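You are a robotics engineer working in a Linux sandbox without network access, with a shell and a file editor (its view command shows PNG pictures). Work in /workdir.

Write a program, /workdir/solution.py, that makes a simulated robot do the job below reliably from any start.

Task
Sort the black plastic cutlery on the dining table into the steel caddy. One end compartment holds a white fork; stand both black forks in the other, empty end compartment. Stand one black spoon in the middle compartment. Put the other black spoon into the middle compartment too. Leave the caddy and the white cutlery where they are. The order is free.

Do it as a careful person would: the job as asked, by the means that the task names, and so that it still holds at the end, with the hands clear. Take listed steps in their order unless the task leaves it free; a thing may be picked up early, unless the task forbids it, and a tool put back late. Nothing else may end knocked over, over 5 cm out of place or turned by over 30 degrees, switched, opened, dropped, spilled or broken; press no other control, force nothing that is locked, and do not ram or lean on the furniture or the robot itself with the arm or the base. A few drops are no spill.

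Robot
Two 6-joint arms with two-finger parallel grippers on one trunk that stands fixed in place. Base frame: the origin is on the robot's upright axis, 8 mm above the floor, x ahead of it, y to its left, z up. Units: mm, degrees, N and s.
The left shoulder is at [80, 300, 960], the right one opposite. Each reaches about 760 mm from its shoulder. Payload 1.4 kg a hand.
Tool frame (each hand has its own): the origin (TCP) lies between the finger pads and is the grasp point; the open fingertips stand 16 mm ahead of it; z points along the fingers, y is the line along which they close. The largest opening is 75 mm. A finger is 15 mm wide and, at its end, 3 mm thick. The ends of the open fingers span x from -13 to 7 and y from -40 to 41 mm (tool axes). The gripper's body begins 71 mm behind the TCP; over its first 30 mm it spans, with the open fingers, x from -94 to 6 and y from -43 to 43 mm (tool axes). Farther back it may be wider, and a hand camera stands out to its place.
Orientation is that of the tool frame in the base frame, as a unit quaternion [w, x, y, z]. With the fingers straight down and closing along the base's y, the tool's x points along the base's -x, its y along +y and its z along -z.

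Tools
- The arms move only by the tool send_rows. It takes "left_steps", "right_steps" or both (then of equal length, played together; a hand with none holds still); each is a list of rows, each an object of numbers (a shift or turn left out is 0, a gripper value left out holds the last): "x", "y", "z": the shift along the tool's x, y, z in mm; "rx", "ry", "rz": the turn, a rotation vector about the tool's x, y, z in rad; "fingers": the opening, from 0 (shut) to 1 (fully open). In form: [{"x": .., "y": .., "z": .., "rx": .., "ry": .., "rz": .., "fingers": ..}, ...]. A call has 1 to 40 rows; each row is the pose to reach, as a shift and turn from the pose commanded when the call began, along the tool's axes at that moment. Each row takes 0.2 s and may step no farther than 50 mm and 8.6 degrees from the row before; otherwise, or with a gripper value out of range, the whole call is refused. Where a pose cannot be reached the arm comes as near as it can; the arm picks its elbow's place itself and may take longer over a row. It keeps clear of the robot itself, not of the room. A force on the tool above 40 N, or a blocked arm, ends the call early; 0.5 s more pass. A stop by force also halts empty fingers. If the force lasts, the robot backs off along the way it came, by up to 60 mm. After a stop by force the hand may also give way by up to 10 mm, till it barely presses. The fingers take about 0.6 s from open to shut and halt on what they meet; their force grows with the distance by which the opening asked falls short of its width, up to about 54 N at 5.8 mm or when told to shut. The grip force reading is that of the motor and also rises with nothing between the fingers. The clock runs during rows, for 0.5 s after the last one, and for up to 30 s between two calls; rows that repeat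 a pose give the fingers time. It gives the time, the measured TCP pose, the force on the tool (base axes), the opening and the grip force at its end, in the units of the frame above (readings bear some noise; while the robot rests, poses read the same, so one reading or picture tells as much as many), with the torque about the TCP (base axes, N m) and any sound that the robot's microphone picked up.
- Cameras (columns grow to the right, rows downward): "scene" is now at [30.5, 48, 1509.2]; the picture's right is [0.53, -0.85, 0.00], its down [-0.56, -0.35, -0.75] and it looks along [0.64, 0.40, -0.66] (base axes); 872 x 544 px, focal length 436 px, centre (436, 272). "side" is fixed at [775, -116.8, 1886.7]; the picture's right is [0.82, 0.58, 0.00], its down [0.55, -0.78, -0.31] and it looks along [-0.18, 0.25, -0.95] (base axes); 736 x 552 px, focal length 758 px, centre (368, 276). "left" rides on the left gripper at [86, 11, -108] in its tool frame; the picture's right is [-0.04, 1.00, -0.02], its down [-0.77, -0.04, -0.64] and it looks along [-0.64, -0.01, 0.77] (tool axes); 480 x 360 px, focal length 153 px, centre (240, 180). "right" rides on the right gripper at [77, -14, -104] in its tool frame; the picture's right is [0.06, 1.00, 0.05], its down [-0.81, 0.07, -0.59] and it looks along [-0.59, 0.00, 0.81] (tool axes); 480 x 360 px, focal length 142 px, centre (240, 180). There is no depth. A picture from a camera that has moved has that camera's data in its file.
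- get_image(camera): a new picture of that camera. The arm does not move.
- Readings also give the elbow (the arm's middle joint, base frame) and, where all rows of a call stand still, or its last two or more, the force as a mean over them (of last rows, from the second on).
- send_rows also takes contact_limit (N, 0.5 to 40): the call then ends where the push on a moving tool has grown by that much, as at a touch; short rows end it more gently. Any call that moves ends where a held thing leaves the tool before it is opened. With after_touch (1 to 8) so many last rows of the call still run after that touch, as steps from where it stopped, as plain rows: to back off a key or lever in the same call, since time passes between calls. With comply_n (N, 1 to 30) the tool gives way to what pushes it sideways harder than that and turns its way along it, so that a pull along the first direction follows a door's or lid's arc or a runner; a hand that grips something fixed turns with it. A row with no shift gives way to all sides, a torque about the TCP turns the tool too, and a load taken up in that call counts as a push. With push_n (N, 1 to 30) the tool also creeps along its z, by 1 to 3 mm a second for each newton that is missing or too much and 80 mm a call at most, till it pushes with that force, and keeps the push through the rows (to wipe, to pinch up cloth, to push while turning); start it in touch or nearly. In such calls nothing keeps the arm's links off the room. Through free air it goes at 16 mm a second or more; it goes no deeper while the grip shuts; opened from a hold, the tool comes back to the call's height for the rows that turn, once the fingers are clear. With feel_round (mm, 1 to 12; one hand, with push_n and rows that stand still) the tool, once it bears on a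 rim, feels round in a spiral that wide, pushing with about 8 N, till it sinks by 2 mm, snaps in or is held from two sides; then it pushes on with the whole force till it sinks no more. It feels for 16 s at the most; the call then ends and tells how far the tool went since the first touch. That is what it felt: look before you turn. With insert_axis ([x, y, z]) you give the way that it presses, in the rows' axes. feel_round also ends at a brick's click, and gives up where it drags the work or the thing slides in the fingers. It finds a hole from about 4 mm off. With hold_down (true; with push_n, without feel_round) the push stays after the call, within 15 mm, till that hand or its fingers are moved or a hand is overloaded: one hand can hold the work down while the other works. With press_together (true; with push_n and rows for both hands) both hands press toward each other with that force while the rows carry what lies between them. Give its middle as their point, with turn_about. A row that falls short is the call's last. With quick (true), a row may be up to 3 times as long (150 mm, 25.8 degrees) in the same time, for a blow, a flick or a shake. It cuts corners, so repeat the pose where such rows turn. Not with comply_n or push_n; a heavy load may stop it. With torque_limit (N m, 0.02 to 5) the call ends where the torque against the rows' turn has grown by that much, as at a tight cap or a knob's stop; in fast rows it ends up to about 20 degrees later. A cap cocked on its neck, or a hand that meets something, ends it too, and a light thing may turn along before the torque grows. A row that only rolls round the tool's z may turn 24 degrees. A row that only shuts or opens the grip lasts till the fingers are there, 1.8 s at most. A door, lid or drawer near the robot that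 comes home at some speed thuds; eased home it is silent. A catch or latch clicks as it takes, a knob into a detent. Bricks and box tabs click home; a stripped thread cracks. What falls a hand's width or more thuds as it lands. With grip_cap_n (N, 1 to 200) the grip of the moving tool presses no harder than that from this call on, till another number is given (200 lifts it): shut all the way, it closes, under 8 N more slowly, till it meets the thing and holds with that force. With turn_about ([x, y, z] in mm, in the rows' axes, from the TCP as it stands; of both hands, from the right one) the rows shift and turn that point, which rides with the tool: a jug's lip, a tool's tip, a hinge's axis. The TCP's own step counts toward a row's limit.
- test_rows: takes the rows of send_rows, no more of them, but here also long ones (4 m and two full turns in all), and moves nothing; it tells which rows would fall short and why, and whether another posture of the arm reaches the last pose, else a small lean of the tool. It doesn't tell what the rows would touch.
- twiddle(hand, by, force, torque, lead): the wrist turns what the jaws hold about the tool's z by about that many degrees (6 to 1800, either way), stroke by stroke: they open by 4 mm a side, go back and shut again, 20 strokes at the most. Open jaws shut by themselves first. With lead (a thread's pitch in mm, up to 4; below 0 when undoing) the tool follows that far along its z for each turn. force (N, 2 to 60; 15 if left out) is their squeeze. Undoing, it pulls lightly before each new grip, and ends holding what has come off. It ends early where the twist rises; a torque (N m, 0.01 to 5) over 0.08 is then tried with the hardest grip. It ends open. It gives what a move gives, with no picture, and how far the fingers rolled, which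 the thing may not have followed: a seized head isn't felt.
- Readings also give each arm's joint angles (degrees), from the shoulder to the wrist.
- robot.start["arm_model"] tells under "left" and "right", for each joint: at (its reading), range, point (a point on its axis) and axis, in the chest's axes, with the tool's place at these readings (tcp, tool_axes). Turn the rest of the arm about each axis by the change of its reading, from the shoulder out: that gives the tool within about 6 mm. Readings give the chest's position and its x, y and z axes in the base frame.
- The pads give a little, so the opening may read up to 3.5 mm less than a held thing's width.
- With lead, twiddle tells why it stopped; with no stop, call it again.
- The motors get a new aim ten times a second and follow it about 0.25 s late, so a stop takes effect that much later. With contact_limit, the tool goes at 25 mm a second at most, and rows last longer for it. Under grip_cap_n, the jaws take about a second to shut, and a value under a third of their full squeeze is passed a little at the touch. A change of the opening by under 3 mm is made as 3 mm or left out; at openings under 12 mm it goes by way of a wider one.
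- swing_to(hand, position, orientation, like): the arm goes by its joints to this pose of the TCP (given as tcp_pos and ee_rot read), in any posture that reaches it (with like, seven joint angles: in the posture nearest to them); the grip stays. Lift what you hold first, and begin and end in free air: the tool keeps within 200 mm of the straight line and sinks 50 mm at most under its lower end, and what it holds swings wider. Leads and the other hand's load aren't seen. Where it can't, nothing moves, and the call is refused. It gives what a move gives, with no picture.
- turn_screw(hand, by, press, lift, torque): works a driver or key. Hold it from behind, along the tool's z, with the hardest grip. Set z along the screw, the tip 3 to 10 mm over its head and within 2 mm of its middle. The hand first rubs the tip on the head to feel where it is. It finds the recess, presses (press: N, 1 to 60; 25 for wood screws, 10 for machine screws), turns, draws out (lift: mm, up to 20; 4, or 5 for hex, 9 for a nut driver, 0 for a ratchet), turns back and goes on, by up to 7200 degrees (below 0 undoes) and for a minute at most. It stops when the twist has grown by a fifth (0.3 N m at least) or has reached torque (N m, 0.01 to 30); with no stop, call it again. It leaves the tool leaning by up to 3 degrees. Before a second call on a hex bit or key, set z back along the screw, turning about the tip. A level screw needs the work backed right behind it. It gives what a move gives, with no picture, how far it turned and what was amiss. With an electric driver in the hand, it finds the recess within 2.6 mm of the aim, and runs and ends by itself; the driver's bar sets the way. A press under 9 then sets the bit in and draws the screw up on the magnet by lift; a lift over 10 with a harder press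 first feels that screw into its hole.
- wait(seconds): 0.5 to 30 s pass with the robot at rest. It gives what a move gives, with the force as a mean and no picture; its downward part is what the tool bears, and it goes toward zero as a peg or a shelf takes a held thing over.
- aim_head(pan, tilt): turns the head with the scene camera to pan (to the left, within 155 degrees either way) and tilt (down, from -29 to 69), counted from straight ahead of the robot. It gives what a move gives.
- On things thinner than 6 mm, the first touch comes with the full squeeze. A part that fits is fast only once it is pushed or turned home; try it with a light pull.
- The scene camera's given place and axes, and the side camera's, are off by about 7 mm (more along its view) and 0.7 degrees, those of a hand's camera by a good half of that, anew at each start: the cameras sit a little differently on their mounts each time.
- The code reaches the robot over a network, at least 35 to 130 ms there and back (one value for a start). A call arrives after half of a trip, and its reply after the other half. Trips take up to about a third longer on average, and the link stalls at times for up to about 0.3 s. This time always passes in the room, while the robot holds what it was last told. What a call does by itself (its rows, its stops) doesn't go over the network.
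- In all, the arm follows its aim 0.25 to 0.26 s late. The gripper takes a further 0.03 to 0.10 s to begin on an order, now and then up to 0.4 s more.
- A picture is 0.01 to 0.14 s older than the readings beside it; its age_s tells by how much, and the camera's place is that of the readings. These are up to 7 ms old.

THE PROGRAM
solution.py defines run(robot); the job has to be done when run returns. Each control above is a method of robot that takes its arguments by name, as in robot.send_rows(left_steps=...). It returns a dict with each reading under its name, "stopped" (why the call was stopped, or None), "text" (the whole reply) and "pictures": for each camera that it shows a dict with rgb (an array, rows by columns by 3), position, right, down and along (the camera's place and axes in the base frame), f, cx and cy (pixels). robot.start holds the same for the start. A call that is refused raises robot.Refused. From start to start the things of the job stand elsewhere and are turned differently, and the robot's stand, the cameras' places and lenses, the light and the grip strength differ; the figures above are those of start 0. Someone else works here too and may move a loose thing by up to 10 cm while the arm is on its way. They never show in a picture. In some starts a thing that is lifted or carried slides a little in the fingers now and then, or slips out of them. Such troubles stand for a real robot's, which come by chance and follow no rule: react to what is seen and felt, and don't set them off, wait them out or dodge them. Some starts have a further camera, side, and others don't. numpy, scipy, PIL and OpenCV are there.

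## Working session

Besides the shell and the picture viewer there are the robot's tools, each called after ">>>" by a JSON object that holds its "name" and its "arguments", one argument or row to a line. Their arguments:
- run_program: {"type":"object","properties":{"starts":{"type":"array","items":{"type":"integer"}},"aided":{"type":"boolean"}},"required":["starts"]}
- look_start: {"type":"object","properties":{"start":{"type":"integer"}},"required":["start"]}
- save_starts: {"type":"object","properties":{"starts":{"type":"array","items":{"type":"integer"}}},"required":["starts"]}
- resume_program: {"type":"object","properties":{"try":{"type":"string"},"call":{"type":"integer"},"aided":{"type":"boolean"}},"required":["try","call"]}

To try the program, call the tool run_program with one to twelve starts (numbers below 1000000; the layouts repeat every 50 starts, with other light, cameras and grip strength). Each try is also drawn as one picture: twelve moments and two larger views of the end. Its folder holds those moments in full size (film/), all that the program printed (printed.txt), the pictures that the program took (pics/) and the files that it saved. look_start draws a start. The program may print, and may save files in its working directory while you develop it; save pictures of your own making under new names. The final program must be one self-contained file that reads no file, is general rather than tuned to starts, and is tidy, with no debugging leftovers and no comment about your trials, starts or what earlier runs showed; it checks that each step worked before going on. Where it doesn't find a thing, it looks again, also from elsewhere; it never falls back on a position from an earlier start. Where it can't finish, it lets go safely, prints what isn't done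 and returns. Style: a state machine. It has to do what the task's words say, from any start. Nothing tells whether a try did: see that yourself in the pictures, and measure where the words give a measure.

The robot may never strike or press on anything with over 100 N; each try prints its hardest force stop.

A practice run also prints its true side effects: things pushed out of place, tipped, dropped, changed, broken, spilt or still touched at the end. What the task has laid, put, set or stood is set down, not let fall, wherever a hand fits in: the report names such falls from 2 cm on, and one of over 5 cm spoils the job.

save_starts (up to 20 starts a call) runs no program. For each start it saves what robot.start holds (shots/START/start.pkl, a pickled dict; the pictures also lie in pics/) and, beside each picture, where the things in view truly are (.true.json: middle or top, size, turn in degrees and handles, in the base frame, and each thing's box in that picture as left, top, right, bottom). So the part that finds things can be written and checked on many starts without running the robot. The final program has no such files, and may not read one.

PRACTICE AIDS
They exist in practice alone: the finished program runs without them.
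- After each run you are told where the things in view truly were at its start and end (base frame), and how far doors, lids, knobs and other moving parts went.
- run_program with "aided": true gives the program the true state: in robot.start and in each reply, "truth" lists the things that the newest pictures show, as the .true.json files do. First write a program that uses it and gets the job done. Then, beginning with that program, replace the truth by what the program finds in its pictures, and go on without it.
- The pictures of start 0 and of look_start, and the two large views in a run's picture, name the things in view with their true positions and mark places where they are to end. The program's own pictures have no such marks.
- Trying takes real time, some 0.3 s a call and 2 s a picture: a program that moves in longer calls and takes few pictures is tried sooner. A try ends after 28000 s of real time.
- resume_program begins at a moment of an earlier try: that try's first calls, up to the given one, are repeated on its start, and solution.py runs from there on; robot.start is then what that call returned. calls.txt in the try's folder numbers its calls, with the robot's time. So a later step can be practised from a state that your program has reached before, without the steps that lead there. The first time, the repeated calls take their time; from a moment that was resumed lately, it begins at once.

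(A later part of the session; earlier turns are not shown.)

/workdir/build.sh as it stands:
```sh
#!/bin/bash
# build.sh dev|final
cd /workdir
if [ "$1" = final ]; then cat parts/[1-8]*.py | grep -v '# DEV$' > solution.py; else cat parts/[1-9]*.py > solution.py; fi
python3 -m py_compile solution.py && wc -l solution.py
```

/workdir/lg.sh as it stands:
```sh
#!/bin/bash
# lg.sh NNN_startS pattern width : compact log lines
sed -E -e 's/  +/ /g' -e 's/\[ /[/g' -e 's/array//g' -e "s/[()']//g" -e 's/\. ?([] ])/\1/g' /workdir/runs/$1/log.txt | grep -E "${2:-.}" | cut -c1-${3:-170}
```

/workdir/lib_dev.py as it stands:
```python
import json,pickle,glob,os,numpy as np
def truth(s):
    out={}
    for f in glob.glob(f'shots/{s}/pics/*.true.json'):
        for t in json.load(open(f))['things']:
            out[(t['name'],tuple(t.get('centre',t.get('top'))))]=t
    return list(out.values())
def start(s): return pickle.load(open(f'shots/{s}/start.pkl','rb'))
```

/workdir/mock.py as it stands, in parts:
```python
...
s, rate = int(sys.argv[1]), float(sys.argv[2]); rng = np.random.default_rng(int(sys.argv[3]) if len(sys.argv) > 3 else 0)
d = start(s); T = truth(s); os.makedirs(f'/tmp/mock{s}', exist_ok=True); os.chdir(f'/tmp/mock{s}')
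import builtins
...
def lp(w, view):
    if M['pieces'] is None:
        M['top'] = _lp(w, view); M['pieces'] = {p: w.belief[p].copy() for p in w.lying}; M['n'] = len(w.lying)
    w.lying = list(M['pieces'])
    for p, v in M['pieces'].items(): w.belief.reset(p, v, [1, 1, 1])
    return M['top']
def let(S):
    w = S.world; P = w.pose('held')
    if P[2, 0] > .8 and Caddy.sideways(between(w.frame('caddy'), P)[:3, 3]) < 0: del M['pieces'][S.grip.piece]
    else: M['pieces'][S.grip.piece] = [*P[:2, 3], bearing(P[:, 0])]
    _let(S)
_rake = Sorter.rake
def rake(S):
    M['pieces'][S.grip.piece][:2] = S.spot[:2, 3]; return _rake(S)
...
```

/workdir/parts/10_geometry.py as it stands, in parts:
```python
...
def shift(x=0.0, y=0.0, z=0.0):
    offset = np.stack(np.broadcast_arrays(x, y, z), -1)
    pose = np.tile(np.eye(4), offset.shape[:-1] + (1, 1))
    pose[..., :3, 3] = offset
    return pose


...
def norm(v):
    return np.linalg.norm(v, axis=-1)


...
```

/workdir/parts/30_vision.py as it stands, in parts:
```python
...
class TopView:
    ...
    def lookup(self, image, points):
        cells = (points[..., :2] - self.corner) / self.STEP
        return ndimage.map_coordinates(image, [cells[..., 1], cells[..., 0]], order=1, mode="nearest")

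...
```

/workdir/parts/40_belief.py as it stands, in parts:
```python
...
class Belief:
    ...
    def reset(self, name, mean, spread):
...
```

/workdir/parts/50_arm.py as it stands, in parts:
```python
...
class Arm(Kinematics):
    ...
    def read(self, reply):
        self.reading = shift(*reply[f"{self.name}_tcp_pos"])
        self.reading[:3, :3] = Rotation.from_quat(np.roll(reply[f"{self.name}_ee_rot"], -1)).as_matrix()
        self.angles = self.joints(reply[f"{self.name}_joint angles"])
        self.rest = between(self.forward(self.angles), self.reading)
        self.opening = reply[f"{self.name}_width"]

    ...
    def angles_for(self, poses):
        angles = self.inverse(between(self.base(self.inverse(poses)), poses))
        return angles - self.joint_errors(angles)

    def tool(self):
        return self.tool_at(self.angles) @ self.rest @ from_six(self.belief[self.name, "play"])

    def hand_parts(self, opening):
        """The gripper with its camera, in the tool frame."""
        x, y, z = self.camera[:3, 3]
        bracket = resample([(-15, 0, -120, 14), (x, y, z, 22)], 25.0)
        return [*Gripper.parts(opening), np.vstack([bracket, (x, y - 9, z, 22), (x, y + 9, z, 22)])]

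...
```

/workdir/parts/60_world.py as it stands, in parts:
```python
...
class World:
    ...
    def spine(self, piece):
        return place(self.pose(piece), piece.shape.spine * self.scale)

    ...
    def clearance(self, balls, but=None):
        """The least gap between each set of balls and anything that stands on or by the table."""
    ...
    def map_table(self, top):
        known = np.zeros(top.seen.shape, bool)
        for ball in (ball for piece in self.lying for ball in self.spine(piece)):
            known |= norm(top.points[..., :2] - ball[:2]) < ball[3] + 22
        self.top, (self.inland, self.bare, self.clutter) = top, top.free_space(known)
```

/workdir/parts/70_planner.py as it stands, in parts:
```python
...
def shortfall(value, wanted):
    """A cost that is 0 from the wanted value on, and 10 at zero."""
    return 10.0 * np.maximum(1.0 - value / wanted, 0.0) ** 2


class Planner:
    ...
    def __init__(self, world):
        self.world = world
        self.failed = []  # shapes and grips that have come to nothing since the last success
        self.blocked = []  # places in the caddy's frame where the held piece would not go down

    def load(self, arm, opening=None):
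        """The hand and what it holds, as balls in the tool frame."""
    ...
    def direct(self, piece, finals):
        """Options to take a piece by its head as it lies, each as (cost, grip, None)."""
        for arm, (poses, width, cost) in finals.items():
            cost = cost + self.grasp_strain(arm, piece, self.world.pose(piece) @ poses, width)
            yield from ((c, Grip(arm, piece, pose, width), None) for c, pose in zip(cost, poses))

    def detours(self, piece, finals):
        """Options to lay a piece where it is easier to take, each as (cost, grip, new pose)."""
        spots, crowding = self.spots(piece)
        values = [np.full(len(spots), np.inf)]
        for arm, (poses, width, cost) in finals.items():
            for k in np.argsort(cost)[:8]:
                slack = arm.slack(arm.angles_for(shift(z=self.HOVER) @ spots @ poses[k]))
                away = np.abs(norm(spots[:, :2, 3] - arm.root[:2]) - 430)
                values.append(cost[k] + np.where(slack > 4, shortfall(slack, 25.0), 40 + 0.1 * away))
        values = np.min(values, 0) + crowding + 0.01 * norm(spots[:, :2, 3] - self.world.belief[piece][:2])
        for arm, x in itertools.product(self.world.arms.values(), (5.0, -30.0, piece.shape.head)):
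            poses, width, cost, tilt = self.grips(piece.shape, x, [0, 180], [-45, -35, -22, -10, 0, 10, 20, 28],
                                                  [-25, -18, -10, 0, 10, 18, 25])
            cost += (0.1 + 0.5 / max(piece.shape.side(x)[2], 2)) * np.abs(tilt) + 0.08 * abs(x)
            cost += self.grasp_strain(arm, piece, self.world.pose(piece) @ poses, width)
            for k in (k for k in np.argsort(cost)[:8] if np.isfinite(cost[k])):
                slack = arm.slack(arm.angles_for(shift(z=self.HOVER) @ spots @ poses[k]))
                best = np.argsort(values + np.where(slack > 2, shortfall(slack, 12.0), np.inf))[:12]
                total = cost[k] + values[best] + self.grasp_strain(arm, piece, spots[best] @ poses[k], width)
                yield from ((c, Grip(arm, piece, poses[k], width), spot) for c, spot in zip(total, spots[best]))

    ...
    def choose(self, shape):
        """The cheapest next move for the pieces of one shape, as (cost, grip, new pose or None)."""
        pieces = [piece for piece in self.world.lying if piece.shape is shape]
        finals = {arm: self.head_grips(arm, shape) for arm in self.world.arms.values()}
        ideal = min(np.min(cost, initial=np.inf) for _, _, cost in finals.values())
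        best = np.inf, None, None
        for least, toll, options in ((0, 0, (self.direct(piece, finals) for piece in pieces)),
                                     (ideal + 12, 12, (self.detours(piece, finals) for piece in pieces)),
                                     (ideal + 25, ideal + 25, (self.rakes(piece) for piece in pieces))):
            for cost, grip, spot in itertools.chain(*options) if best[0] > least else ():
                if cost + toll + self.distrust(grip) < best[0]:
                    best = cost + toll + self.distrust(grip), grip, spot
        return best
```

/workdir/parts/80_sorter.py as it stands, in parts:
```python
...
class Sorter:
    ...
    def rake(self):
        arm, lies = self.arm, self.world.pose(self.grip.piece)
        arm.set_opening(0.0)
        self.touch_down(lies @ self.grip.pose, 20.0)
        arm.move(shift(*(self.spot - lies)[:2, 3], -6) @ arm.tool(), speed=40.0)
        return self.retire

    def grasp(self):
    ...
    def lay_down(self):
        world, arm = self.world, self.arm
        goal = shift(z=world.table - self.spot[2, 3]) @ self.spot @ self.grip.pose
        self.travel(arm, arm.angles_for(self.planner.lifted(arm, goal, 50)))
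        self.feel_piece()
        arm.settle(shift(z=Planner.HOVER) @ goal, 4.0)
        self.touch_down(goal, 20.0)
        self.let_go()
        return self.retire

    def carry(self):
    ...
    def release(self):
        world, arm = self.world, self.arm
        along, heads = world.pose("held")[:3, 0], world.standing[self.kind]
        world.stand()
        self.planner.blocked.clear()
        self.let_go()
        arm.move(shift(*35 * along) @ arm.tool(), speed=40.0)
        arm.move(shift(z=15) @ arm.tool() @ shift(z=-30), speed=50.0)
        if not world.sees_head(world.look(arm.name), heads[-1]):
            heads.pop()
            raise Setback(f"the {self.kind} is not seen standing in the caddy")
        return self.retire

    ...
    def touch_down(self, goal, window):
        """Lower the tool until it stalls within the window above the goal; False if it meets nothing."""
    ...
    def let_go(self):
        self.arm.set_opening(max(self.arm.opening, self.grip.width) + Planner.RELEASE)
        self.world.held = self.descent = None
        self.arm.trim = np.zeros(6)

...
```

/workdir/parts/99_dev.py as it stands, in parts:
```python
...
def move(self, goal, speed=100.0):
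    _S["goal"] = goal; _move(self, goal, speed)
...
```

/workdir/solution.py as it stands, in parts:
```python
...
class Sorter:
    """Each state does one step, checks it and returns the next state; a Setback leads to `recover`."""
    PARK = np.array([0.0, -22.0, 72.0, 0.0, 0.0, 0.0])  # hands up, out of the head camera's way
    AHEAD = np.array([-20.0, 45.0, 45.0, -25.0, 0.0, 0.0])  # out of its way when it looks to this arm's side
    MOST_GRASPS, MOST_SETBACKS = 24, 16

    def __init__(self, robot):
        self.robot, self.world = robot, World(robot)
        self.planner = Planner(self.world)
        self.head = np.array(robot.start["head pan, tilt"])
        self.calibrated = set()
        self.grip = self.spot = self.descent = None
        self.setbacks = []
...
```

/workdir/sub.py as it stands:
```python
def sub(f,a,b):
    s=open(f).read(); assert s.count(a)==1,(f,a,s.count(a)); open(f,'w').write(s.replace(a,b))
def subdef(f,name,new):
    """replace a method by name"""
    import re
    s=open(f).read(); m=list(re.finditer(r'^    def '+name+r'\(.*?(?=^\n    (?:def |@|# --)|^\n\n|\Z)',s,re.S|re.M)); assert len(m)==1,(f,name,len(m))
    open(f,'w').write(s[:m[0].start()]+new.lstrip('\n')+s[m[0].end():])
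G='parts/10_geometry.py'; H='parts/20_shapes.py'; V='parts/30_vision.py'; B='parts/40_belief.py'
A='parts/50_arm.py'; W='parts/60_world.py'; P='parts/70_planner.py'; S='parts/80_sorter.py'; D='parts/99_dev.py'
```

>>> {"name": "run_program", "arguments": {
  "starts": [126,127,128,129,130,131,132,133,134,135,136,137],
  "aided": false
}}

```text
start 126: the program ran to its end; ended at 434 s after 257 calls; force stops 0; side effects: none; picture: runs/043_start126/film.png
truly, at the start (base frame, mm): plastic fork middle [627.0, -353.0, 803.0], turned -129.0 degrees; left caddy compartment top [721.0, -190.0, 807.0], turned -22.0 degrees; plastic fork middle [512.0, -242.0, 803.0], turned -94.0 degrees; plastic spoon middle [676.0, -68.0, 803.0], turned 1.0 degrees; plastic spoon middle [538.0, 44.0, 803.0], turned 84.0 degrees; cutlery caddy middle [777.0, -212.0, 861.0], turned -22.0 degrees; plastic fork middle [739.0, -489.0, 803.0], turned 89.0 degrees; plastic fork middle [758.0, -464.0, 801.0], turned 91.0 degrees; plastic fork middle [774.0, -460.0, 809.0], turned 63.0 degrees; plastic fork middle [789.0, -457.0, 803.0], turned 85.0 degrees; plastic spoon middle [781.0, -496.0, 809.0], turned 64.0 degrees; slotted basket middle [791.0, 506.0, 857.0], turned 10.0 degrees; plastic fork middle [836.0, -212.0, 888.0], turned 80.0 degrees; plastic spoon middle [821.0, -463.0, 808.0], turned 110.0 degrees
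truly, at the end (base frame, mm): plastic fork middle [708.0, -160.0, 890.0], turned 154.0 degrees; left caddy compartment top [721.0, -189.0, 807.0], turned -22.0 degrees; plastic fork middle [690.0, -201.0, 890.0], turned 174.0 degrees; plastic spoon middle [765.0, -181.0, 887.0], turned 126.0 degrees; plastic spoon middle [749.0, -225.0, 886.0], turned 164.0 degrees
approach: the piece is not where it was

start 127: the program ran to its end; ended at 383 s after 234 calls; force stops 0; side effects: none; picture: runs/043_start127/film.png
truly, at the start (base frame, mm): plastic fork middle [457.0, -183.0, 707.0], turned -180.0 degrees; left caddy compartment top [548.0, -75.0, 711.0], turned -3.0 degrees; plastic fork middle [408.0, -87.0, 707.0], turned 17.0 degrees; plastic spoon middle [557.0, 47.0, 707.0], turned -57.0 degrees; middle caddy compartment top [601.0, -78.0, 711.0], turned -3.0 degrees; plastic spoon middle [348.0, 61.0, 707.0], turned -141.0 degrees; cutlery caddy middle [601.0, -78.0, 759.0], turned -3.0 degrees; plastic fork middle [655.0, -61.0, 783.0], turned 91.0 degrees; plastic fork middle [572.0, -317.0, 705.0], turned 92.0 degrees; plastic fork middle [556.0, -340.0, 707.0], turned 89.0 degrees; plastic fork middle [587.0, -313.0, 712.0], turned 63.0 degrees
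truly, at the end (base frame, mm): plastic fork middle [527.0, -54.0, 785.0], turned 162.0 degrees; left caddy compartment top [548.0, -75.0, 711.0], turned -3.0 degrees; plastic fork middle [524.0, -92.0, 785.0], turned -172.0 degrees; plastic spoon middle [584.0, -56.0, 781.0], turned 144.0 degrees; middle caddy compartment top [601.0, -78.0, 711.0], turned -3.0 degrees; plastic spoon middle [592.0, -98.0, 775.0], turned 174.0 degrees

start 128: the program ran to its end; ended at 326 s after 198 calls; force stops 0; side effects: none; picture: runs/043_start128/film.png
truly, at the start (base frame, mm): plastic fork middle [378.0, -257.0, 728.0], turned 173.0 degrees; left caddy compartment top [515.0, -64.0, 732.0], turned -24.0 degrees; plastic fork middle [301.0, -56.0, 728.0], turned -123.0 degrees; plastic spoon middle [437.0, 195.0, 728.0], turned -35.0 degrees; middle caddy compartment top [567.0, -87.0, 732.0], turned -24.0 degrees; plastic spoon middle [307.0, 174.0, 728.0], turned 85.0 degrees; small flowered vase middle [653.0, 340.0, 756.0], turned -16.0 degrees; lid middle [670.0, 498.0, 909.0], turned 36.0 degrees; soy sauce bottle middle [670.0, 498.0, 818.0], turned 36.0 degrees; plastic fork middle [506.0, -333.0, 728.0], turned 86.0 degrees; slotted basket middle [659.0, 623.0, 778.0], turned -17.0 degrees; cutlery caddy middle [567.0, -87.0, 783.0], turned -24.0 degrees; plastic fork middle [525.0, -310.0, 726.0], turned 89.0 degrees
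truly, at the end (base frame, mm): plastic fork middle [502.0, -36.0, 810.0], turned 155.0 degrees; left caddy compartment top [515.0, -64.0, 732.0], turned -24.0 degrees; plastic fork middle [485.0, -77.0, 810.0], turned 166.0 degrees; plastic spoon middle [540.0, -98.0, 806.0], turned 159.0 degrees; middle caddy compartment top [567.0, -87.0, 732.0], turned -24.0 degrees; plastic spoon middle [566.0, -67.0, 800.0], turned 149.0 degrees

start 129: the program ran to its end; ended at 452 s after 296 calls; force stops 0; side effects: none; picture: runs/043_start129/film.png
truly, at the start (base frame, mm): plastic fork middle [572.0, -108.0, 789.0], turned 50.0 degrees; left caddy compartment top [763.0, 150.0, 793.0], turned 7.0 degrees; plastic fork middle [642.0, 96.0, 789.0], turned 39.0 degrees; plastic spoon middle [667.0, 403.0, 789.0], turned 166.0 degrees; plastic spoon middle [569.0, 257.0, 789.0], turned -85.0 degrees
truly, at the end (base frame, mm): plastic fork middle [741.0, 124.0, 876.0], turned -167.0 degrees; left caddy compartment top [761.0, 150.0, 793.0], turned 7.0 degrees; plastic fork middle [734.0, 172.0, 877.0], turned -178.0 degrees; plastic spoon middle [803.0, 129.0, 873.0], turned -165.0 degrees; middle caddy compartment top [821.0, 157.0, 793.0], turned 7.0 degrees; plastic spoon middle [795.0, 179.0, 874.0], turned 140.0 degrees
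carry: stopped in row 1 (left hand): the held thing left the tool; the commanded pose is now the measured one

start 130: the program ran to its end; ended at 325 s after 212 calls; force stops 0; side effects: none; picture: runs/043_start130/film.png
truly, at the start (base frame, mm): plastic fork middle [642.0, 118.0, 835.0], turned -63.0 degrees; left caddy compartment top [673.0, 455.0, 839.0], turned 32.0 degrees; plastic fork middle [682.0, 272.0, 835.0], turned -104.0 degrees; plastic spoon middle [506.0, 404.0, 835.0], turned -42.0 degrees; middle caddy compartment top [724.0, 486.0, 839.0], turned 32.0 degrees; plastic spoon middle [452.0, 291.0, 835.0], turned -62.0 degrees; cutlery caddy middle [724.0, 486.0, 892.0], turned 32.0 degrees; plastic fork middle [762.0, 539.0, 919.0], turned 131.0 degrees
truly, at the end (base frame, mm): plastic fork middle [668.0, 482.0, 913.0], turned 37.0 degrees; left caddy compartment top [673.0, 455.0, 839.0], turned 32.0 degrees; plastic fork middle [666.0, 422.0, 920.0], turned -140.0 degrees; plastic spoon middle [717.0, 456.0, 917.0], turned -110.0 degrees; middle caddy compartment top [723.0, 486.0, 839.0], turned 32.0 degrees; plastic spoon middle [719.0, 506.0, 911.0], turned 39.0 degrees

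start 131: the program ran to its end; ended at 370 s after 218 calls; force stops 0; side effects: none; picture: runs/043_start131/film.png
truly, at the start (base frame, mm): plastic fork middle [331.0, -556.0, 812.0], turned -169.0 degrees; left caddy compartment top [598.0, -515.0, 816.0], turned -38.0 degrees; plastic fork middle [455.0, -426.0, 812.0], turned 116.0 degrees; plastic spoon middle [686.0, -251.0, 812.0], turned 91.0 degrees; middle caddy compartment top [648.0, -553.0, 816.0], turned -38.0 degrees; plastic spoon middle [491.0, -307.0, 812.0], turned 103.0 degrees; plastic fork middle [411.0, -763.0, 812.0], turned 50.0 degrees; plastic fork middle [443.0, -755.0, 810.0], turned 53.0 degrees; plastic fork middle [459.0, -763.0, 818.0], turned 25.0 degrees; plastic spoon middle [441.0, -796.0, 818.0], turned 26.0 degrees; plastic fork middle [471.0, -770.0, 812.0], turned 47.0 degrees; plastic spoon middle [494.0, -794.0, 817.0], turned 71.0 degrees; plastic fork middle [453.0, -843.0, 812.0], turned 58.0 degrees; plastic fork middle [470.0, -864.0, 816.0], turned 35.0 degrees; plastic spoon middle [536.0, -768.0, 812.0], turned 60.0 degrees; plastic fork middle [493.0, -861.0, 820.0], turned 8.0 degrees
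truly, at the end (base frame, mm): plastic fork middle [593.0, -480.0, 903.0], turned 137.0 degrees; left caddy compartment top [598.0, -515.0, 816.0], turned -38.0 degrees; plastic fork middle [564.0, -518.0, 903.0], turned 153.0 degrees; plastic spoon middle [654.0, -529.0, 892.0], turned 142.0 degrees; middle caddy compartment top [648.0, -553.0, 816.0], turned -38.0 degrees; plastic spoon middle [614.0, -560.0, 900.0], turned 177.0 degrees
approach: the piece is not where it was

start 132: the program ran to its end; ended at 323 s after 196 calls; force stops 0; side effects: none; picture: runs/043_start132/film.png
truly, at the start (base frame, mm): plastic fork middle [322.0, -145.0, 709.0], turned 104.0 degrees; left caddy compartment top [513.0, 58.0, 712.0], turned -3.0 degrees; plastic fork middle [361.0, -11.0, 709.0], turned 157.0 degrees; plastic spoon middle [495.0, 176.0, 709.0], turned 19.0 degrees; middle caddy compartment top [566.0, 55.0, 712.0], turned -3.0 degrees; plastic spoon middle [335.0, 194.0, 709.0], turned -114.0 degrees; cutlery caddy middle [566.0, 55.0, 760.0], turned -3.0 degrees; plastic fork middle [519.0, -218.0, 709.0], turned 87.0 degrees; plastic fork middle [620.0, 71.0, 784.0], turned 88.0 degrees; plastic fork middle [537.0, -196.0, 707.0], turned 90.0 degrees; plastic fork middle [552.0, -192.0, 714.0], turned 62.0 degrees; plastic spoon middle [557.0, -225.0, 713.0], turned 63.0 degrees; plastic fork middle [564.0, -191.0, 709.0], turned 84.0 degrees
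truly, at the end (base frame, mm): plastic fork middle [491.0, 40.0, 785.0], turned 178.0 degrees; left caddy compartment top [513.0, 58.0, 712.0], turned -3.0 degrees; plastic fork middle [493.0, 80.0, 785.0], turned 173.0 degrees; plastic spoon middle [547.0, 75.0, 783.0], turned 178.0 degrees; middle caddy compartment top [565.0, 55.0, 712.0], turned -3.0 degrees; plastic spoon middle [544.0, 35.0, 783.0], turned -127.0 degrees

start 133: the program ran to its end; ended at 486 s after 324 calls; force stops 0; side effects: none; picture: runs/043_start133/film.png
truly, at the start (base frame, mm): plastic fork middle [679.0, 139.0, 794.0], turned 94.0 degrees; left caddy compartment top [689.0, 437.0, 798.0], turned 63.0 degrees; plastic fork middle [564.0, 250.0, 794.0], turned -175.0 degrees; plastic spoon middle [453.0, 577.0, 794.0], turned 168.0 degrees; middle caddy compartment top [717.0, 492.0, 798.0], turned 63.0 degrees; plastic spoon middle [384.0, 407.0, 794.0], turned -15.0 degrees; cutlery caddy middle [717.0, 492.0, 853.0], turned 63.0 degrees; plastic fork middle [725.0, 557.0, 880.0], turned 153.0 degrees
truly, at the end (base frame, mm): plastic fork middle [696.0, 405.0, 883.0], turned -121.0 degrees; left caddy compartment top [688.0, 437.0, 798.0], turned 63.0 degrees; plastic fork middle [650.0, 443.0, 884.0], turned -140.0 degrees; plastic spoon middle [721.0, 467.0, 879.0], turned -120.0 degrees; middle caddy compartment top [717.0, 492.0, 798.0], turned 63.0 degrees; plastic spoon middle [685.0, 482.0, 879.0], turned -171.0 degrees
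carry: stopped in row 1 (left hand): the held thing left the tool; the commanded pose is now the measured one
lift: the fork does not sit right in the fingers

start 134: the program ran to its end; ended at 1197 s after 799 calls; force stops 0; side effects: none; picture: runs/043_start134/film.png
truly, at the start (base frame, mm): plastic fork middle [273.0, -657.0, 792.0], turned 145.0 degrees; left caddy compartment top [476.0, -576.0, 795.0], turned -28.0 degrees; plastic fork middle [320.0, -586.0, 792.0], turned 114.0 degrees; plastic spoon middle [668.0, -398.0, 792.0], turned 175.0 degrees; middle caddy compartment top [529.0, -604.0, 795.0], turned -28.0 degrees; plastic spoon middle [534.0, -253.0, 792.0], turned -139.0 degrees; plastic fork middle [307.0, -788.0, 792.0], turned 46.0 degrees; plastic fork middle [338.0, -782.0, 790.0], turned 49.0 degrees; plastic fork middle [353.0, -791.0, 797.0], turned 21.0 degrees; plastic spoon middle [334.0, -823.0, 796.0], turned 22.0 degrees; plastic fork middle [365.0, -798.0, 792.0], turned 43.0 degrees; plastic spoon middle [385.0, -824.0, 796.0], turned 67.0 degrees; plastic fork middle [342.0, -869.0, 792.0], turned 54.0 degrees; plastic spoon middle [429.0, -801.0, 792.0], turned 57.0 degrees; plastic fork middle [358.0, -891.0, 794.0], turned 31.0 degrees; plastic fork middle [381.0, -890.0, 799.0], turned 4.0 degrees
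truly, at the end (base frame, mm): plastic fork middle [320.0, -608.0, 792.0], turned 60.0 degrees; left caddy compartment top [476.0, -576.0, 795.0], turned -28.0 degrees; plastic fork middle [465.0, -546.0, 878.0], turned 144.0 degrees; plastic spoon middle [499.0, -615.0, 874.0], turned 167.0 degrees; middle caddy compartment top [529.0, -604.0, 795.0], turned -28.0 degrees; plastic spoon middle [521.0, -574.0, 874.0], turned 121.0 degrees
Not done: 1 black fork(s) not put into the caddy.

start 135: the program ran to its end; ended at 438 s after 247 calls; force stops 0; side effects: none; picture: runs/043_start135/film.png
truly, at the start (base frame, mm): plastic fork middle [403.0, 715.0, 811.0], turned -179.0 degrees; left caddy compartment top [171.0, 762.0, 815.0], turned 78.0 degrees; plastic fork middle [219.0, 578.0, 811.0], turned 124.0 degrees; plastic spoon middle [-17.0, 694.0, 811.0], turned 78.0 degrees; middle caddy compartment top [183.0, 821.0, 815.0], turned 78.0 degrees; plastic spoon middle [91.0, 617.0, 811.0], turned 90.0 degrees; cutlery caddy middle [183.0, 821.0, 868.0], turned 78.0 degrees; plastic fork middle [174.0, 885.0, 895.0], turned 171.0 degrees; plastic spoon middle [379.0, 898.0, 811.0], turned -164.0 degrees; plastic fork middle [436.0, 824.0, 809.0], turned -171.0 degrees; plastic fork middle [430.0, 841.0, 816.0], turned 160.0 degrees; plastic fork middle [426.0, 854.0, 811.0], turned -177.0 degrees; plastic spoon middle [427.0, 887.0, 816.0], turned -153.0 degrees; plastic fork middle [464.0, 808.0, 811.0], turned -174.0 degrees; plastic spoon middle [466.0, 852.0, 816.0], turned 162.0 degrees; plastic fork middle [490.0, 893.0, 811.0], turned -166.0 degrees
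truly, at the end (base frame, mm): plastic fork middle [190.0, 735.0, 897.0], turned -85.0 degrees; left caddy compartment top [171.0, 762.0, 815.0], turned 78.0 degrees; plastic fork middle [146.0, 744.0, 897.0], turned -101.0 degrees; plastic spoon middle [203.0, 795.0, 894.0], turned -70.0 degrees; middle caddy compartment top [183.0, 821.0, 815.0], turned 78.0 degrees; plastic spoon middle [156.0, 805.0, 893.0], turned -134.0 degrees
approach: the piece is not where it was

start 136: the program ran to its end; ended at 342 s after 208 calls; force stops 0; side effects: none; picture: runs/043_start136/film.png
truly, at the start (base frame, mm): plastic fork middle [294.0, -201.0, 740.0], turned -92.0 degrees; left caddy compartment top [508.0, -8.0, 743.0], turned 5.0 degrees; plastic fork middle [427.0, -160.0, 740.0], turned -143.0 degrees; plastic spoon middle [408.0, 251.0, 739.0], turned -129.0 degrees; middle caddy compartment top [564.0, -3.0, 743.0], turned 5.0 degrees; plastic spoon middle [329.0, 142.0, 739.0], turned -74.0 degrees; plastic fork middle [563.0, -273.0, 740.0], turned 95.0 degrees; plastic fork middle [578.0, -248.0, 738.0], turned 98.0 degrees; plastic fork middle [593.0, -242.0, 745.0], turned 69.0 degrees; plastic spoon middle [602.0, -275.0, 745.0], turned 70.0 degrees; plastic fork middle [605.0, -239.0, 740.0], turned 91.0 degrees; small flowered vase middle [605.0, 412.0, 767.0], turned -7.0 degrees; plastic spoon middle [635.0, -241.0, 744.0], turned 116.0 degrees; plastic fork middle [640.0, -298.0, 740.0], turned 102.0 degrees; plastic fork middle [665.0, -300.0, 743.0], turned 80.0 degrees; plastic spoon middle [645.0, -197.0, 739.0], turned 105.0 degrees
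truly, at the end (base frame, mm): plastic fork middle [488.0, -31.0, 820.0], turned -175.0 degrees; left caddy compartment top [508.0, -8.0, 743.0], turned 5.0 degrees; plastic fork middle [483.0, 10.0, 820.0], turned 172.0 degrees; plastic spoon middle [541.0, 14.0, 817.0], turned 135.0 degrees; middle caddy compartment top [564.0, -3.0, 743.0], turned 5.0 degrees; plastic spoon middle [545.0, -27.0, 817.0], turned -161.0 degrees
approach: the piece is not where it was

start 137: the program ran to its end; ended at 428 s after 263 calls; force stops 0; side effects: none; picture: runs/043_start137/film.png
truly, at the start (base frame, mm): plastic fork middle [232.0, -703.0, 801.0], turned 146.0 degrees; left caddy compartment top [485.0, -643.0, 805.0], turned -50.0 degrees; plastic fork middle [293.0, -542.0, 801.0], turned -70.0 degrees; plastic spoon middle [594.0, -454.0, 801.0], turned 9.0 degrees; middle caddy compartment top [522.0, -687.0, 805.0], turned -50.0 degrees; plastic spoon middle [540.0, -311.0, 801.0], turned -157.0 degrees; cutlery caddy middle [522.0, -687.0, 857.0], turned -50.0 degrees
truly, at the end (base frame, mm): plastic fork middle [485.0, -611.0, 885.0], turned 121.0 degrees; left caddy compartment top [485.0, -643.0, 805.0], turned -50.0 degrees; plastic fork middle [453.0, -639.0, 885.0], turned 138.0 degrees; plastic spoon middle [526.0, -656.0, 882.0], turned 98.0 degrees; middle caddy compartment top [522.0, -687.0, 805.0], turned -50.0 degrees; plastic spoon middle [492.0, -685.0, 882.0], turned 140.0 degrees
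```

View /workdir/runs/043_start134/film.png

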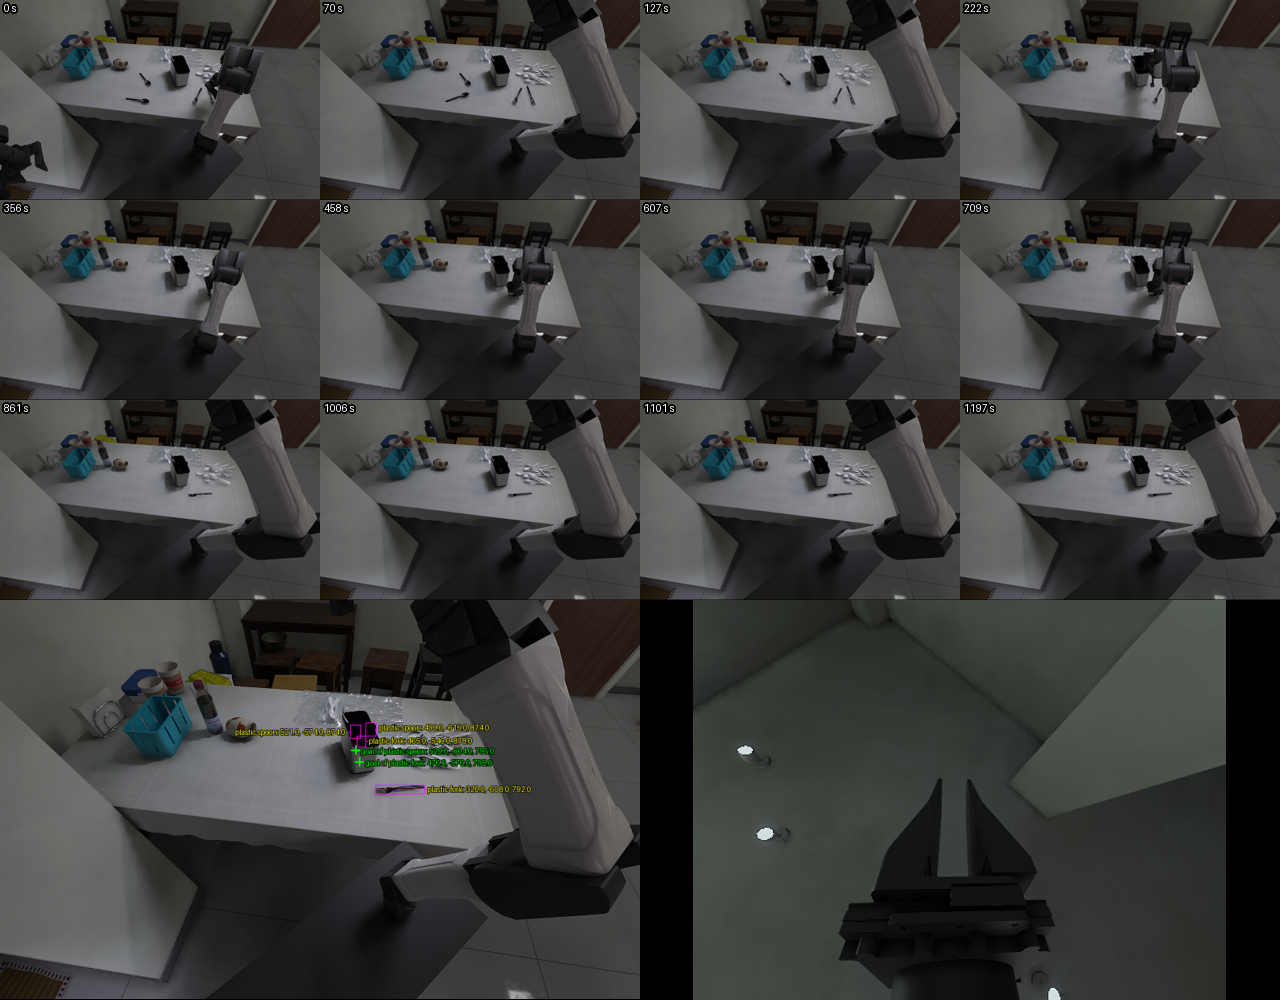

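```bash
cd /workdir; bash build.sh dev; sed -i 's/MOST_GRASPS, MOST_SETBACKS = 24, 16/MOST_GRASPS, MOST_SETBACKS = 11, 16/' solution.py
```

```text
1690 solution.py
```

>>> {"name": "run_program", "arguments": {
  "starts": [134],
  "aided": true
}}

```text
start 134: the program ran to its end; ended at 468 s after 286 calls; force stops 0; side effects: none; picture: runs/044_start134/film.png
truly, at the start (base frame, mm): plastic fork middle [273.0, -657.0, 792.0], turned 145.0 degrees; left caddy compartment top [476.0, -576.0, 795.0], turned -28.0 degrees; plastic fork middle [320.0, -586.0, 792.0], turned 114.0 degrees; plastic spoon middle [668.0, -398.0, 792.0], turned 175.0 degrees; middle caddy compartment top [529.0, -604.0, 795.0], turned -28.0 degrees; plastic spoon middle [534.0, -253.0, 792.0], turned -139.0 degrees; plastic fork middle [307.0, -788.0, 792.0], turned 46.0 degrees; plastic fork middle [338.0, -782.0, 790.0], turned 49.0 degrees; plastic fork middle [353.0, -791.0, 797.0], turned 21.0 degrees; plastic spoon middle [334.0, -823.0, 796.0], turned 22.0 degrees; plastic fork middle [365.0, -798.0, 792.0], turned 43.0 degrees; plastic spoon middle [385.0, -824.0, 796.0], turned 67.0 degrees; plastic fork middle [342.0, -869.0, 792.0], turned 54.0 degrees; plastic spoon middle [429.0, -801.0, 792.0], turned 57.0 degrees; plastic fork middle [358.0, -891.0, 794.0], turned 31.0 degrees; plastic fork middle [381.0, -890.0, 799.0], turned 4.0 degrees
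truly, at the end (base frame, mm): plastic fork middle [444.0, -584.0, 878.0], turned 150.0 degrees; left caddy compartment top [476.0, -576.0, 795.0], turned -28.0 degrees; plastic fork middle [466.0, -543.0, 878.0], turned 128.0 degrees; plastic spoon middle [520.0, -574.0, 874.0], turned 119.0 degrees; middle caddy compartment top [529.0, -604.0, 795.0], turned -28.0 degrees; plastic spoon middle [498.0, -615.0, 875.0], turned 168.0 degrees
```

```bash
cd /workdir; bash lg.sh 044_start134 'cost' 200 | grep -v seat; bash lg.sh 044_start134 'cost.*seat' 60; ls runs/044_start134/fit/*scene.pkl | tr '\n' ' ' | sed 's#runs/044_start134/fit/##g'; sed -n 1,30p tmp/t_app.py
```

```text
 cost 14.9 right spoon [524.7 -248.9 -139] pad [5.1 0 8] z [-0 0 -100] x 1 spot [548.4, -267.2], -105 q [8.7 61.3 54.2 64.7 -0.1 -32.3] cpu 1.7
 cost 14.8 right spoon [528.7 -254.8 -138.8] pad [5.2 0 8] z [-0 0 -100] x 1 spot [548.4, -267.2], -105 q [8.2 61.6 52.6 64.7 0 -34] cpu 2.0
 cost 2.2 right spoon [543.3 -267.1 -105.6] pad [52.6 0 8.5] z [-34.2 0 -94] x -1 spot None q [-14.3 51.3 77.8 49.1 -20.6 90.1] cpu 1.3
 cost 20.8 right spoon [661.5 -399.3 174.8] pad [5.2 0 11.7] z [-57.4 0 -81.9] x 1 spot [600.4, -347.9], 105 q [-9.9 61 57.2 24.7 -3 -5.5] cpu 1.6
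 cost 2.2 right spoon [601.3 -352.1 105] pad [52.6 0 8.5] z [-34.2 0 -94] x -1 spot None q [10.6 66.5 48.2 62.5 19.6 -96.1] cpu 1.2
 cost 14.4 right fork [314.5 -587.2 113.8] pad [5.2 0 8] z [-0 0 -100] x 1 spot [340 , -529.4], 75 q [-50.1 41.1 90.4 47 -0.1 14.5] cpu 1.4
 cost 1.4 right fork [337.7 -529.2 74.7] pad [50 0 8.5] z [-34.2 0 -94] x -1 spot None q [-15 28.8 119 31.2 20 -91.3] cpu 0.6
 cost 14.5 right fork [266.3 -656.4 144.9] pad [5.2 0 8] z [-0 0 -100] x 1 spot [314.3, -606.8], 60 q [-58.1 46.4 80.4 51.6 0 -24.6] cpu 0.9
 cost 13.6 right fork [311.8 -608.9 59.8] pad [50 0 8.2] z [-7 0 -99.8] x -1 spot None q [-35.8 33.3 104.9 40.2 4 -97.3] cpu 1.1
 cost 2.7 seat [-2.7 -5.2] head 0 q [-39.9 10.8 96.4 -1 -11.
 cost 2.8 seat [-2.7 -5.2] head 0 q [-39.8 10.8 95.9 0.2 -11
 cost 1.4 seat [-2.7 5.2] head -1 q [-31.1 9 98.6 -1.9 -2.5 
 cost 1.4 seat [-2.7 5.2] head -1 q [-31.1 9.3 97.3 -0 -2.3 
 cost 1.5 seat [-2.9 5.2] head -1 q [-31.2 -3 110.1 0 -2.3 -
 cost 1.3 seat [-2.9 5.2] head -2 q [-30.9 -2.9 109.6 0.8 -1
 cost 0.7 seat [-2.9 -5.2] head 0 q [-42.8 -3.5 125 -29.8 -1
 cost 0.8 seat [-2.9 -5.2] head 0 q [-42.8 -3.7 124.2 -28 -1
003_scene.pkl 038_scene.pkl 059_scene.pkl 075_scene.pkl 109_scene.pkl 131_scene.pkl 147_scene.pkl 179_scene.pkl 200_scene.pkl 216_scene.pkl 248_scene.pkl 270_scene.pkl 286_scene.pkl """refit every approach picture of the logged runs: t_app.py TAG [glob...]"""
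import sys,os; os.environ['OMP_NUM_THREADS']=os.environ['OPENBLAS_NUM_THREADS']='1'; sys.path[:0]=['.','tmp']
from replay import *
from multiprocessing import Pool
cv2.setNumThreads(0)
NAMES=dict(fork=FORK,spoon=SPOON,forkv=FACE_DOWN[0],spoonv=FACE_DOWN[1])
def cases(name):
    st=None; C={}
    for l in open(f'runs/{name}/log.txt'):
        if l.startswith('=='): st=l.split()[1]
        m=re.match(r'\s+(\d+) (left|right) ((?:fork|spoon)v?)(\d): \w+ n-?\d+ ([\d.]+)',l)
        if m and st=='approach': C.setdefault(int(m[1]),[]).append((float(m[5]),m[3],int(m[4])))
    return C
def setup(name,v,d,c):
    w=world_at(name,v,d); _,lab,k=max(c); p=w.pieces[k]; w.belief.blocks[p]=w.belief.blocks[f'Piece({k})']
    T=[t for t in d['truth'] or [] if 'plastic' in t['name'] and norm(w.belief[p][:2]-t['centre'][:2])<14 and abs(wrap(w.belief[p][2]-t['yaw']))<8]
    kind=('fork' if 'fork' in T[0]['name'] else 'spoon')+'v'*(T[0]['tilt']>90) if T else lab
    p.shape=NAMES[kind]; w.lying=[p]
    w.see_fingers(v); w.belief.loosen(p,[1,1,.5]); return w,p,bool(T)
def one(name):
    C=cases(name); out={}
    for n,v,d in views(name):
        if n not in C: continue
        w,p,there=setup(name,v,d,C[n]); shape=p.shape; saved=w.belief.save(); R=[]
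        for p.shape in (SHAPES[SHAPES.index(shape)^1],shape):
            w.rewind(v,saved); r=w.see(v,p); R.append((None,0) if r is None else w.belief.last[1:3])
        px=v.project(apply(w.frame(p),shape.outline.points))
        out[name,n]=dict(there=there,share=R[1][0],sur=R[1][1],other=R[0][0],px=px,path=v.path,rel=to_six(between(w.arms[v.name].tool(),w.pose(p)))[:3],ok=r)
    return out
if __name__=='__main__':
```

```bash
cd /workdir; python3 - <<'E'
from sub import *
sub(P,'''    def detours(self, piece, finals):
        """Options to lay a piece where it is easier to take, each as (cost, grip, new pose)."""
        spots, crowding = self.spots(piece)
        values = [np.full(len(spots), np.inf)]
        for arm, (poses, width, cost) in finals.items():
            for k in np.argsort(cost)[:8]:
                slack = arm.slack(arm.angles_for(shift(z=self.HOVER) @ spots @ poses[k]))
                away = np.abs(norm(spots[:, :2, 3] - arm.root[:2]) - 430)
                values.append(cost[k] + np.where(slack > 4, shortfall(slack, 25.0), 40 + 0.1 * away))
        values = np.min(values, 0) + crowding + 0.01 * norm(spots[:, :2, 3] - self.world.belief[piece][:2])
''','''    def prospects(self, spots, finals):
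        """What it would cost to take a piece by its head at each spot, with room for errors in laying it there."""
        values = [np.full(len(spots), np.inf)]
        for arm, (poses, width, cost) in finals.items():
            body = np.vstack(arm.hand_parts(width)[2:])
            away = np.abs(norm(spots[:, :2, 3] - arm.root[:2]) - 430)
            for k in np.argsort(cost)[:8]:
                slack = arm.slack(arm.angles_for(shift(z=self.HOVER) @ spots @ poses[k]))
                strain = shortfall(slack, 25.0) + self.strain(arm, spots[:, None] @ poses[k], body, 25.0)
                values.append(cost[k] + np.where(slack > 4, strain, 40 + 0.1 * away))
        return np.min(values, 0)

    def detours(self, piece, finals):
        """Options to lay a piece where it is easier to take, each as (cost, grip, new pose)."""
        spots, crowding = self.spots(piece)
        values = self.prospects(spots, finals) + crowding + 0.01 * norm(spots[:, :2, 3] - self.world.belief[piece][:2])
''')
sub(P,'''        self.blocked = []  # places in the caddy's frame where the held piece would not go down
''','''        self.blocked = []  # places in the caddy's frame where the held piece would not go down
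        self.moves = 0  # how often pieces have been moved on the table since one went into the caddy
''')
sub(P,'''        best = np.inf, None, None
        for least, toll, options in ((0, 0, (self.direct(piece, finals) for piece in pieces)),''','''        best, impatience = (np.inf, None, None), 5 * max(self.moves - 2, 0)
        for least, toll, options in ((0, -impatience, (self.direct(piece, finals) for piece in pieces)),''')
sub(S,'''        arm.move(shift(*(self.spot - lies)[:2, 3], -6) @ arm.tool(), speed=40.0)
''','''        arm.move(shift(*(self.spot - lies)[:2, 3], -6) @ arm.tool(), speed=40.0)
        self.planner.moves += 1
''')
sub(S,'''        self.touch_down(goal, 20.0)
        self.let_go()
''','''        self.touch_down(goal, 20.0)
        self.let_go()
        self.planner.moves += 1
''')
sub(S,'''        self.planner.blocked.clear()
''','''        self.planner.blocked, self.planner.moves = [], 0
''')
s=open('mock.py').read()
s=s.replace("""M['n'] = len(w.lying)
""","""M['n'] = len(w.lying)
        if os.environ.get('SCATTER'):
            w.map_table(M['top'])
            for p in w.lying:
                old = w.belief[p].copy()
                for _ in range(200):
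                    w.belief.reset(p, old + rng.uniform(-1, 1, 3) * [70, 70, 180], [1, 1, 1])
                    if w.clearance(w.spine(p), but=p) > 12 and w.top.lookup(w.inland, w.spine(p)).min() > 5: break
                else: w.belief.reset(p, old, [1, 1, 1])
                M['pieces'][p] = w.belief[p].copy()
""").replace("f'/tmp/mock{s}'","f'/tmp/mock{s}'+os.environ.get('SCATTER','')")
open('mock.py','w').write(s)
E
bash build.sh dev; export OMP_NUM_THREADS=1 OPENBLAS_NUM_THREADS=1
time (seq 0 29 | xargs -P2 -I{} sh -c 'SCATTER=a python3 mock.py {} 0 {} 2>&1 | tail -1') | sed 's/ held False//;s/calls //' | tr '\n' ';'
```

```text
1699 solution.py
1 163 seen 3 left 0;0 202 seen 3 left 0;2 212 seen 3 left 0;3 221 seen 4 left 0;4 177 seen 4 left 0;6 122 seen 4 left 0;7 150 seen 4 left 0;5 601 seen 4 left 1;8 150 seen 4 left 0;9 154 seen 4 left 0;10 124 seen 4 left 0;11 150 seen 4 left 0;KeyError: 'n';12 110 seen 3 left 0;14 152 seen 4 left 0;15 178 seen 4 left 0;16 178 seen 4 left 0;17 111 seen 3 left 0;18 196 seen 3 left 0;19 151 seen 4 left 0;21 150 seen 4 left 0;20 687 seen 4 left 3;22 110 seen 3 left 0;KeyError: 'n';KeyError: 'n';23 177 seen 4 left 0;26 244 seen 3 left 0;27 109 seen 3 left 0;28 123 seen 4 left 0;29 195 seen 3 left 0;
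real	6m39.577s
user	12m29.080s
sys	0m9.037s
```

```bash
cd /workdir; f() { sed -E -e 's/  +/ /g' -e 's/\[ /[/g' -e 's/array//g' -e "s/[()']//g" -e 's/\.[0-9]? ?([], ])/\1/g' /tmp/mock$1a/log.txt | grep -E 'pad|!!' | cut -c1-130; }; f 5 | uniq -c | sed -n '1,14p'; echo; f 20 | uniq -c | sed -n '1,7p'; grep -h pad /tmp/mock*a/log.txt | awk '{print $NF}' | sort -n | tail -1
```

```text
      2  cost 36 right fork [626 -12 202] pad [48 3 8] z [-40 0 -91] x 0 spot [590, -27], -157 q [22 55 60 39 -0 90] cpu 2.4
      2  cost 43 left fork [640 98 -143] pad [49 0 10] z [-51 25 -81] x 0 spot [608, 75], -144 q [-31 63 46 41 -22 32] cpu 2.6
      1  cost 19 left fork [608 75 -143] pad [54 0 8] z [-34 0 -94] x -1 spot None q [-36 70 32 70 -19 108] cpu 2.0
      1  cost 45 left spoon [570 218 -172] pad [5 0 12] z [-57 14 -80] x 1 spot [578, 32], -150 q [-8 36 96 11 -1 -18] cpu 0.9
      1  cost 13 left spoon [578 32 -150] pad [56 0 9] z [-17 6 -98] x -1 spot None q [-38 61 46 63 -7 111] cpu 0.4
      1  cost 48 left fork [590 -27 202] pad [5 0 13] z [-57 25 -77] x 1 spot [604, 58], -150 q [-34 60 52 32 -20 -56] cpu 1.4
      1  cost 8 left fork [603 58 -150] pad [54 0 8] z [-25 0 -96] x -1 spot None q [-36 67 36 69 -13 114] cpu 0.6
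      1  cost 114 left fork [653 306 40] pad [-75 -0 10] z [13 -25 -95] x 0 spot [623, 279], 41 q [-6 58 49 55 4 43] cpu 1.5
      1  cost 119 left fork [623 279 40] pad [-74 -0 10] z [0 -25 -96] x 0 spot [593, 253], 41 q [-7 57 50 60 10 41] cpu 1.7
      1  cost 99 left fork [593 253 40] pad [-77 -3 8] z [40 -0 -91] x 0 spot [570, 220], 41 q [-21 51 67 49 -21 30] cpu 2.2
      1  cost 125 left fork [570 220 40] pad [5 0 12] z [70 0 -70] x -1 spot [656, 84], 15 q [-17 43 84 23 -37 -48] cpu 2.0
      1  cost 64 left fork [656 84 15] pad [-78 -3 8] z [53 -0 -84] x 0 spot [617, 74], 15 q [-34 64 45 47 -23 45] cpu 0.8
      1  cost 78 left fork [617 74 15] pad [-77 -3 8] z [40 -0 -91] x 0 spot [589, 45], 15 q [-35 62 46 55 -18 41] cpu 0.9
      1  cost 106 left fork [589 45 15] pad [2 -14 11] z [50 -12 -85] x -1 spot [599, 84], 15 q [-28 64 40 46 -14 -41] cpu 2.0

      2  cost 2 left spoon [480 274 -83] pad [55 0 8] z [-17 0 -98] x -1 spot None q [-19 51 70 63 -9 64] cpu 0.4
      1  cost 36 left spoon [698 291 14] pad [-71 -3 8] z [40 -0 -91] x 0 spot [631, 273], 15 q [-9 58 57 40 -10 67] cpu 0.8
      1  cost 76 left spoon [631 273 14] pad [-32 0 10] z [37 0 -92] x -1 spot [574, 204], 45 q [-4 56 57 44 -7 -18] cpu 1.0
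      1  cost 71 left spoon [573 204 45] pad [5 0 10] z [37 0 -92] x -1 spot [574, 204], 45 q [-12 58 53 55 -18 -55] cpu 1.0
      1  cost 71 left spoon [573 204 45] pad [5 0 10] z [37 0 -92] x -1 spot [574, 204], 45 q [-12 58 53 55 -18 -55] cpu 0.9
      1  cost 71 left spoon [573 204 45] pad [5 0 10] z [37 0 -92] x -1 spot [574, 204], 45 q [-12 58 53 55 -18 -55] cpu 1.4
      2  cost 71 left spoon [573 204 45] pad [5 0 10] z [37 0 -92] x -1 spot [574, 204], 45 q [-12 58 53 55 -18 -55] cpu 1.1
2.6
```

>>> {"name": "save_starts", "arguments": {
  "starts": [30,31,32,33,34,35,36,37,38,39,40,41,42,43,44,45,46,47,48,49]
}}

```text
shots/30: start.pkl, pics/000_scene.true.json, pics/000_right.true.json, pics/000_left.true.json, pics/000_side.true.json
shots/31: start.pkl, pics/000_scene.true.json, pics/000_right.true.json, pics/000_left.true.json, pics/000_side.true.json
shots/32: start.pkl, pics/000_scene.true.json, pics/000_right.true.json, pics/000_left.true.json, pics/000_side.true.json
shots/33: start.pkl, pics/000_scene.true.json, pics/000_right.true.json, pics/000_left.true.json, pics/000_side.true.json
shots/34: start.pkl, pics/000_scene.true.json, pics/000_right.true.json, pics/000_left.true.json, pics/000_side.true.json
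shots/35: start.pkl, pics/000_scene.true.json, pics/000_right.true.json, pics/000_left.true.json, pics/000_side.true.json
shots/36: start.pkl, pics/000_scene.true.json, pics/000_right.true.json, pics/000_left.true.json, pics/000_side.true.json
shots/37: start.pkl, pics/000_scene.true.json, pics/000_right.true.json, pics/000_left.true.json, pics/000_side.true.json
shots/38: start.pkl, pics/000_scene.true.json, pics/000_right.true.json, pics/000_left.true.json, pics/000_side.true.json
shots/39: start.pkl, pics/000_scene.true.json, pics/000_right.true.json, pics/000_left.true.json, pics/000_side.true.json
shots/40: start.pkl, pics/000_scene.true.json, pics/000_right.true.json, pics/000_left.true.json, pics/000_side.true.json
shots/41: start.pkl, pics/000_scene.true.json, pics/000_right.true.json, pics/000_left.true.json, pics/000_side.true.json
shots/42: start.pkl, pics/000_scene.true.json, pics/000_right.true.json, pics/000_left.true.json, pics/000_side.true.json
shots/43: start.pkl, pics/000_scene.true.json, pics/000_right.true.json, pics/000_left.true.json, pics/000_side.true.json
shots/44: start.pkl, pics/000_scene.true.json, pics/000_right.true.json, pics/000_left.true.json, pics/000_side.true.json
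shots/45: start.pkl, pics/000_scene.true.json, pics/000_right.true.json, pics/000_left.true.json, pics/000_side.true.json
shots/46: start.pkl, pics/000_scene.true.json, pics/000_right.true.json, pics/000_left.true.json, pics/000_side.true.json
shots/47: start.pkl, pics/000_scene.true.json, pics/000_right.true.json, pics/000_left.true.json, pics/000_side.true.json
shots/48: start.pkl, pics/000_scene.true.json, pics/000_right.true.json, pics/000_left.true.json, pics/000_side.true.json
shots/49: start.pkl, pics/000_scene.true.json, pics/000_right.true.json, pics/000_left.true.json, pics/000_side.true.json
```

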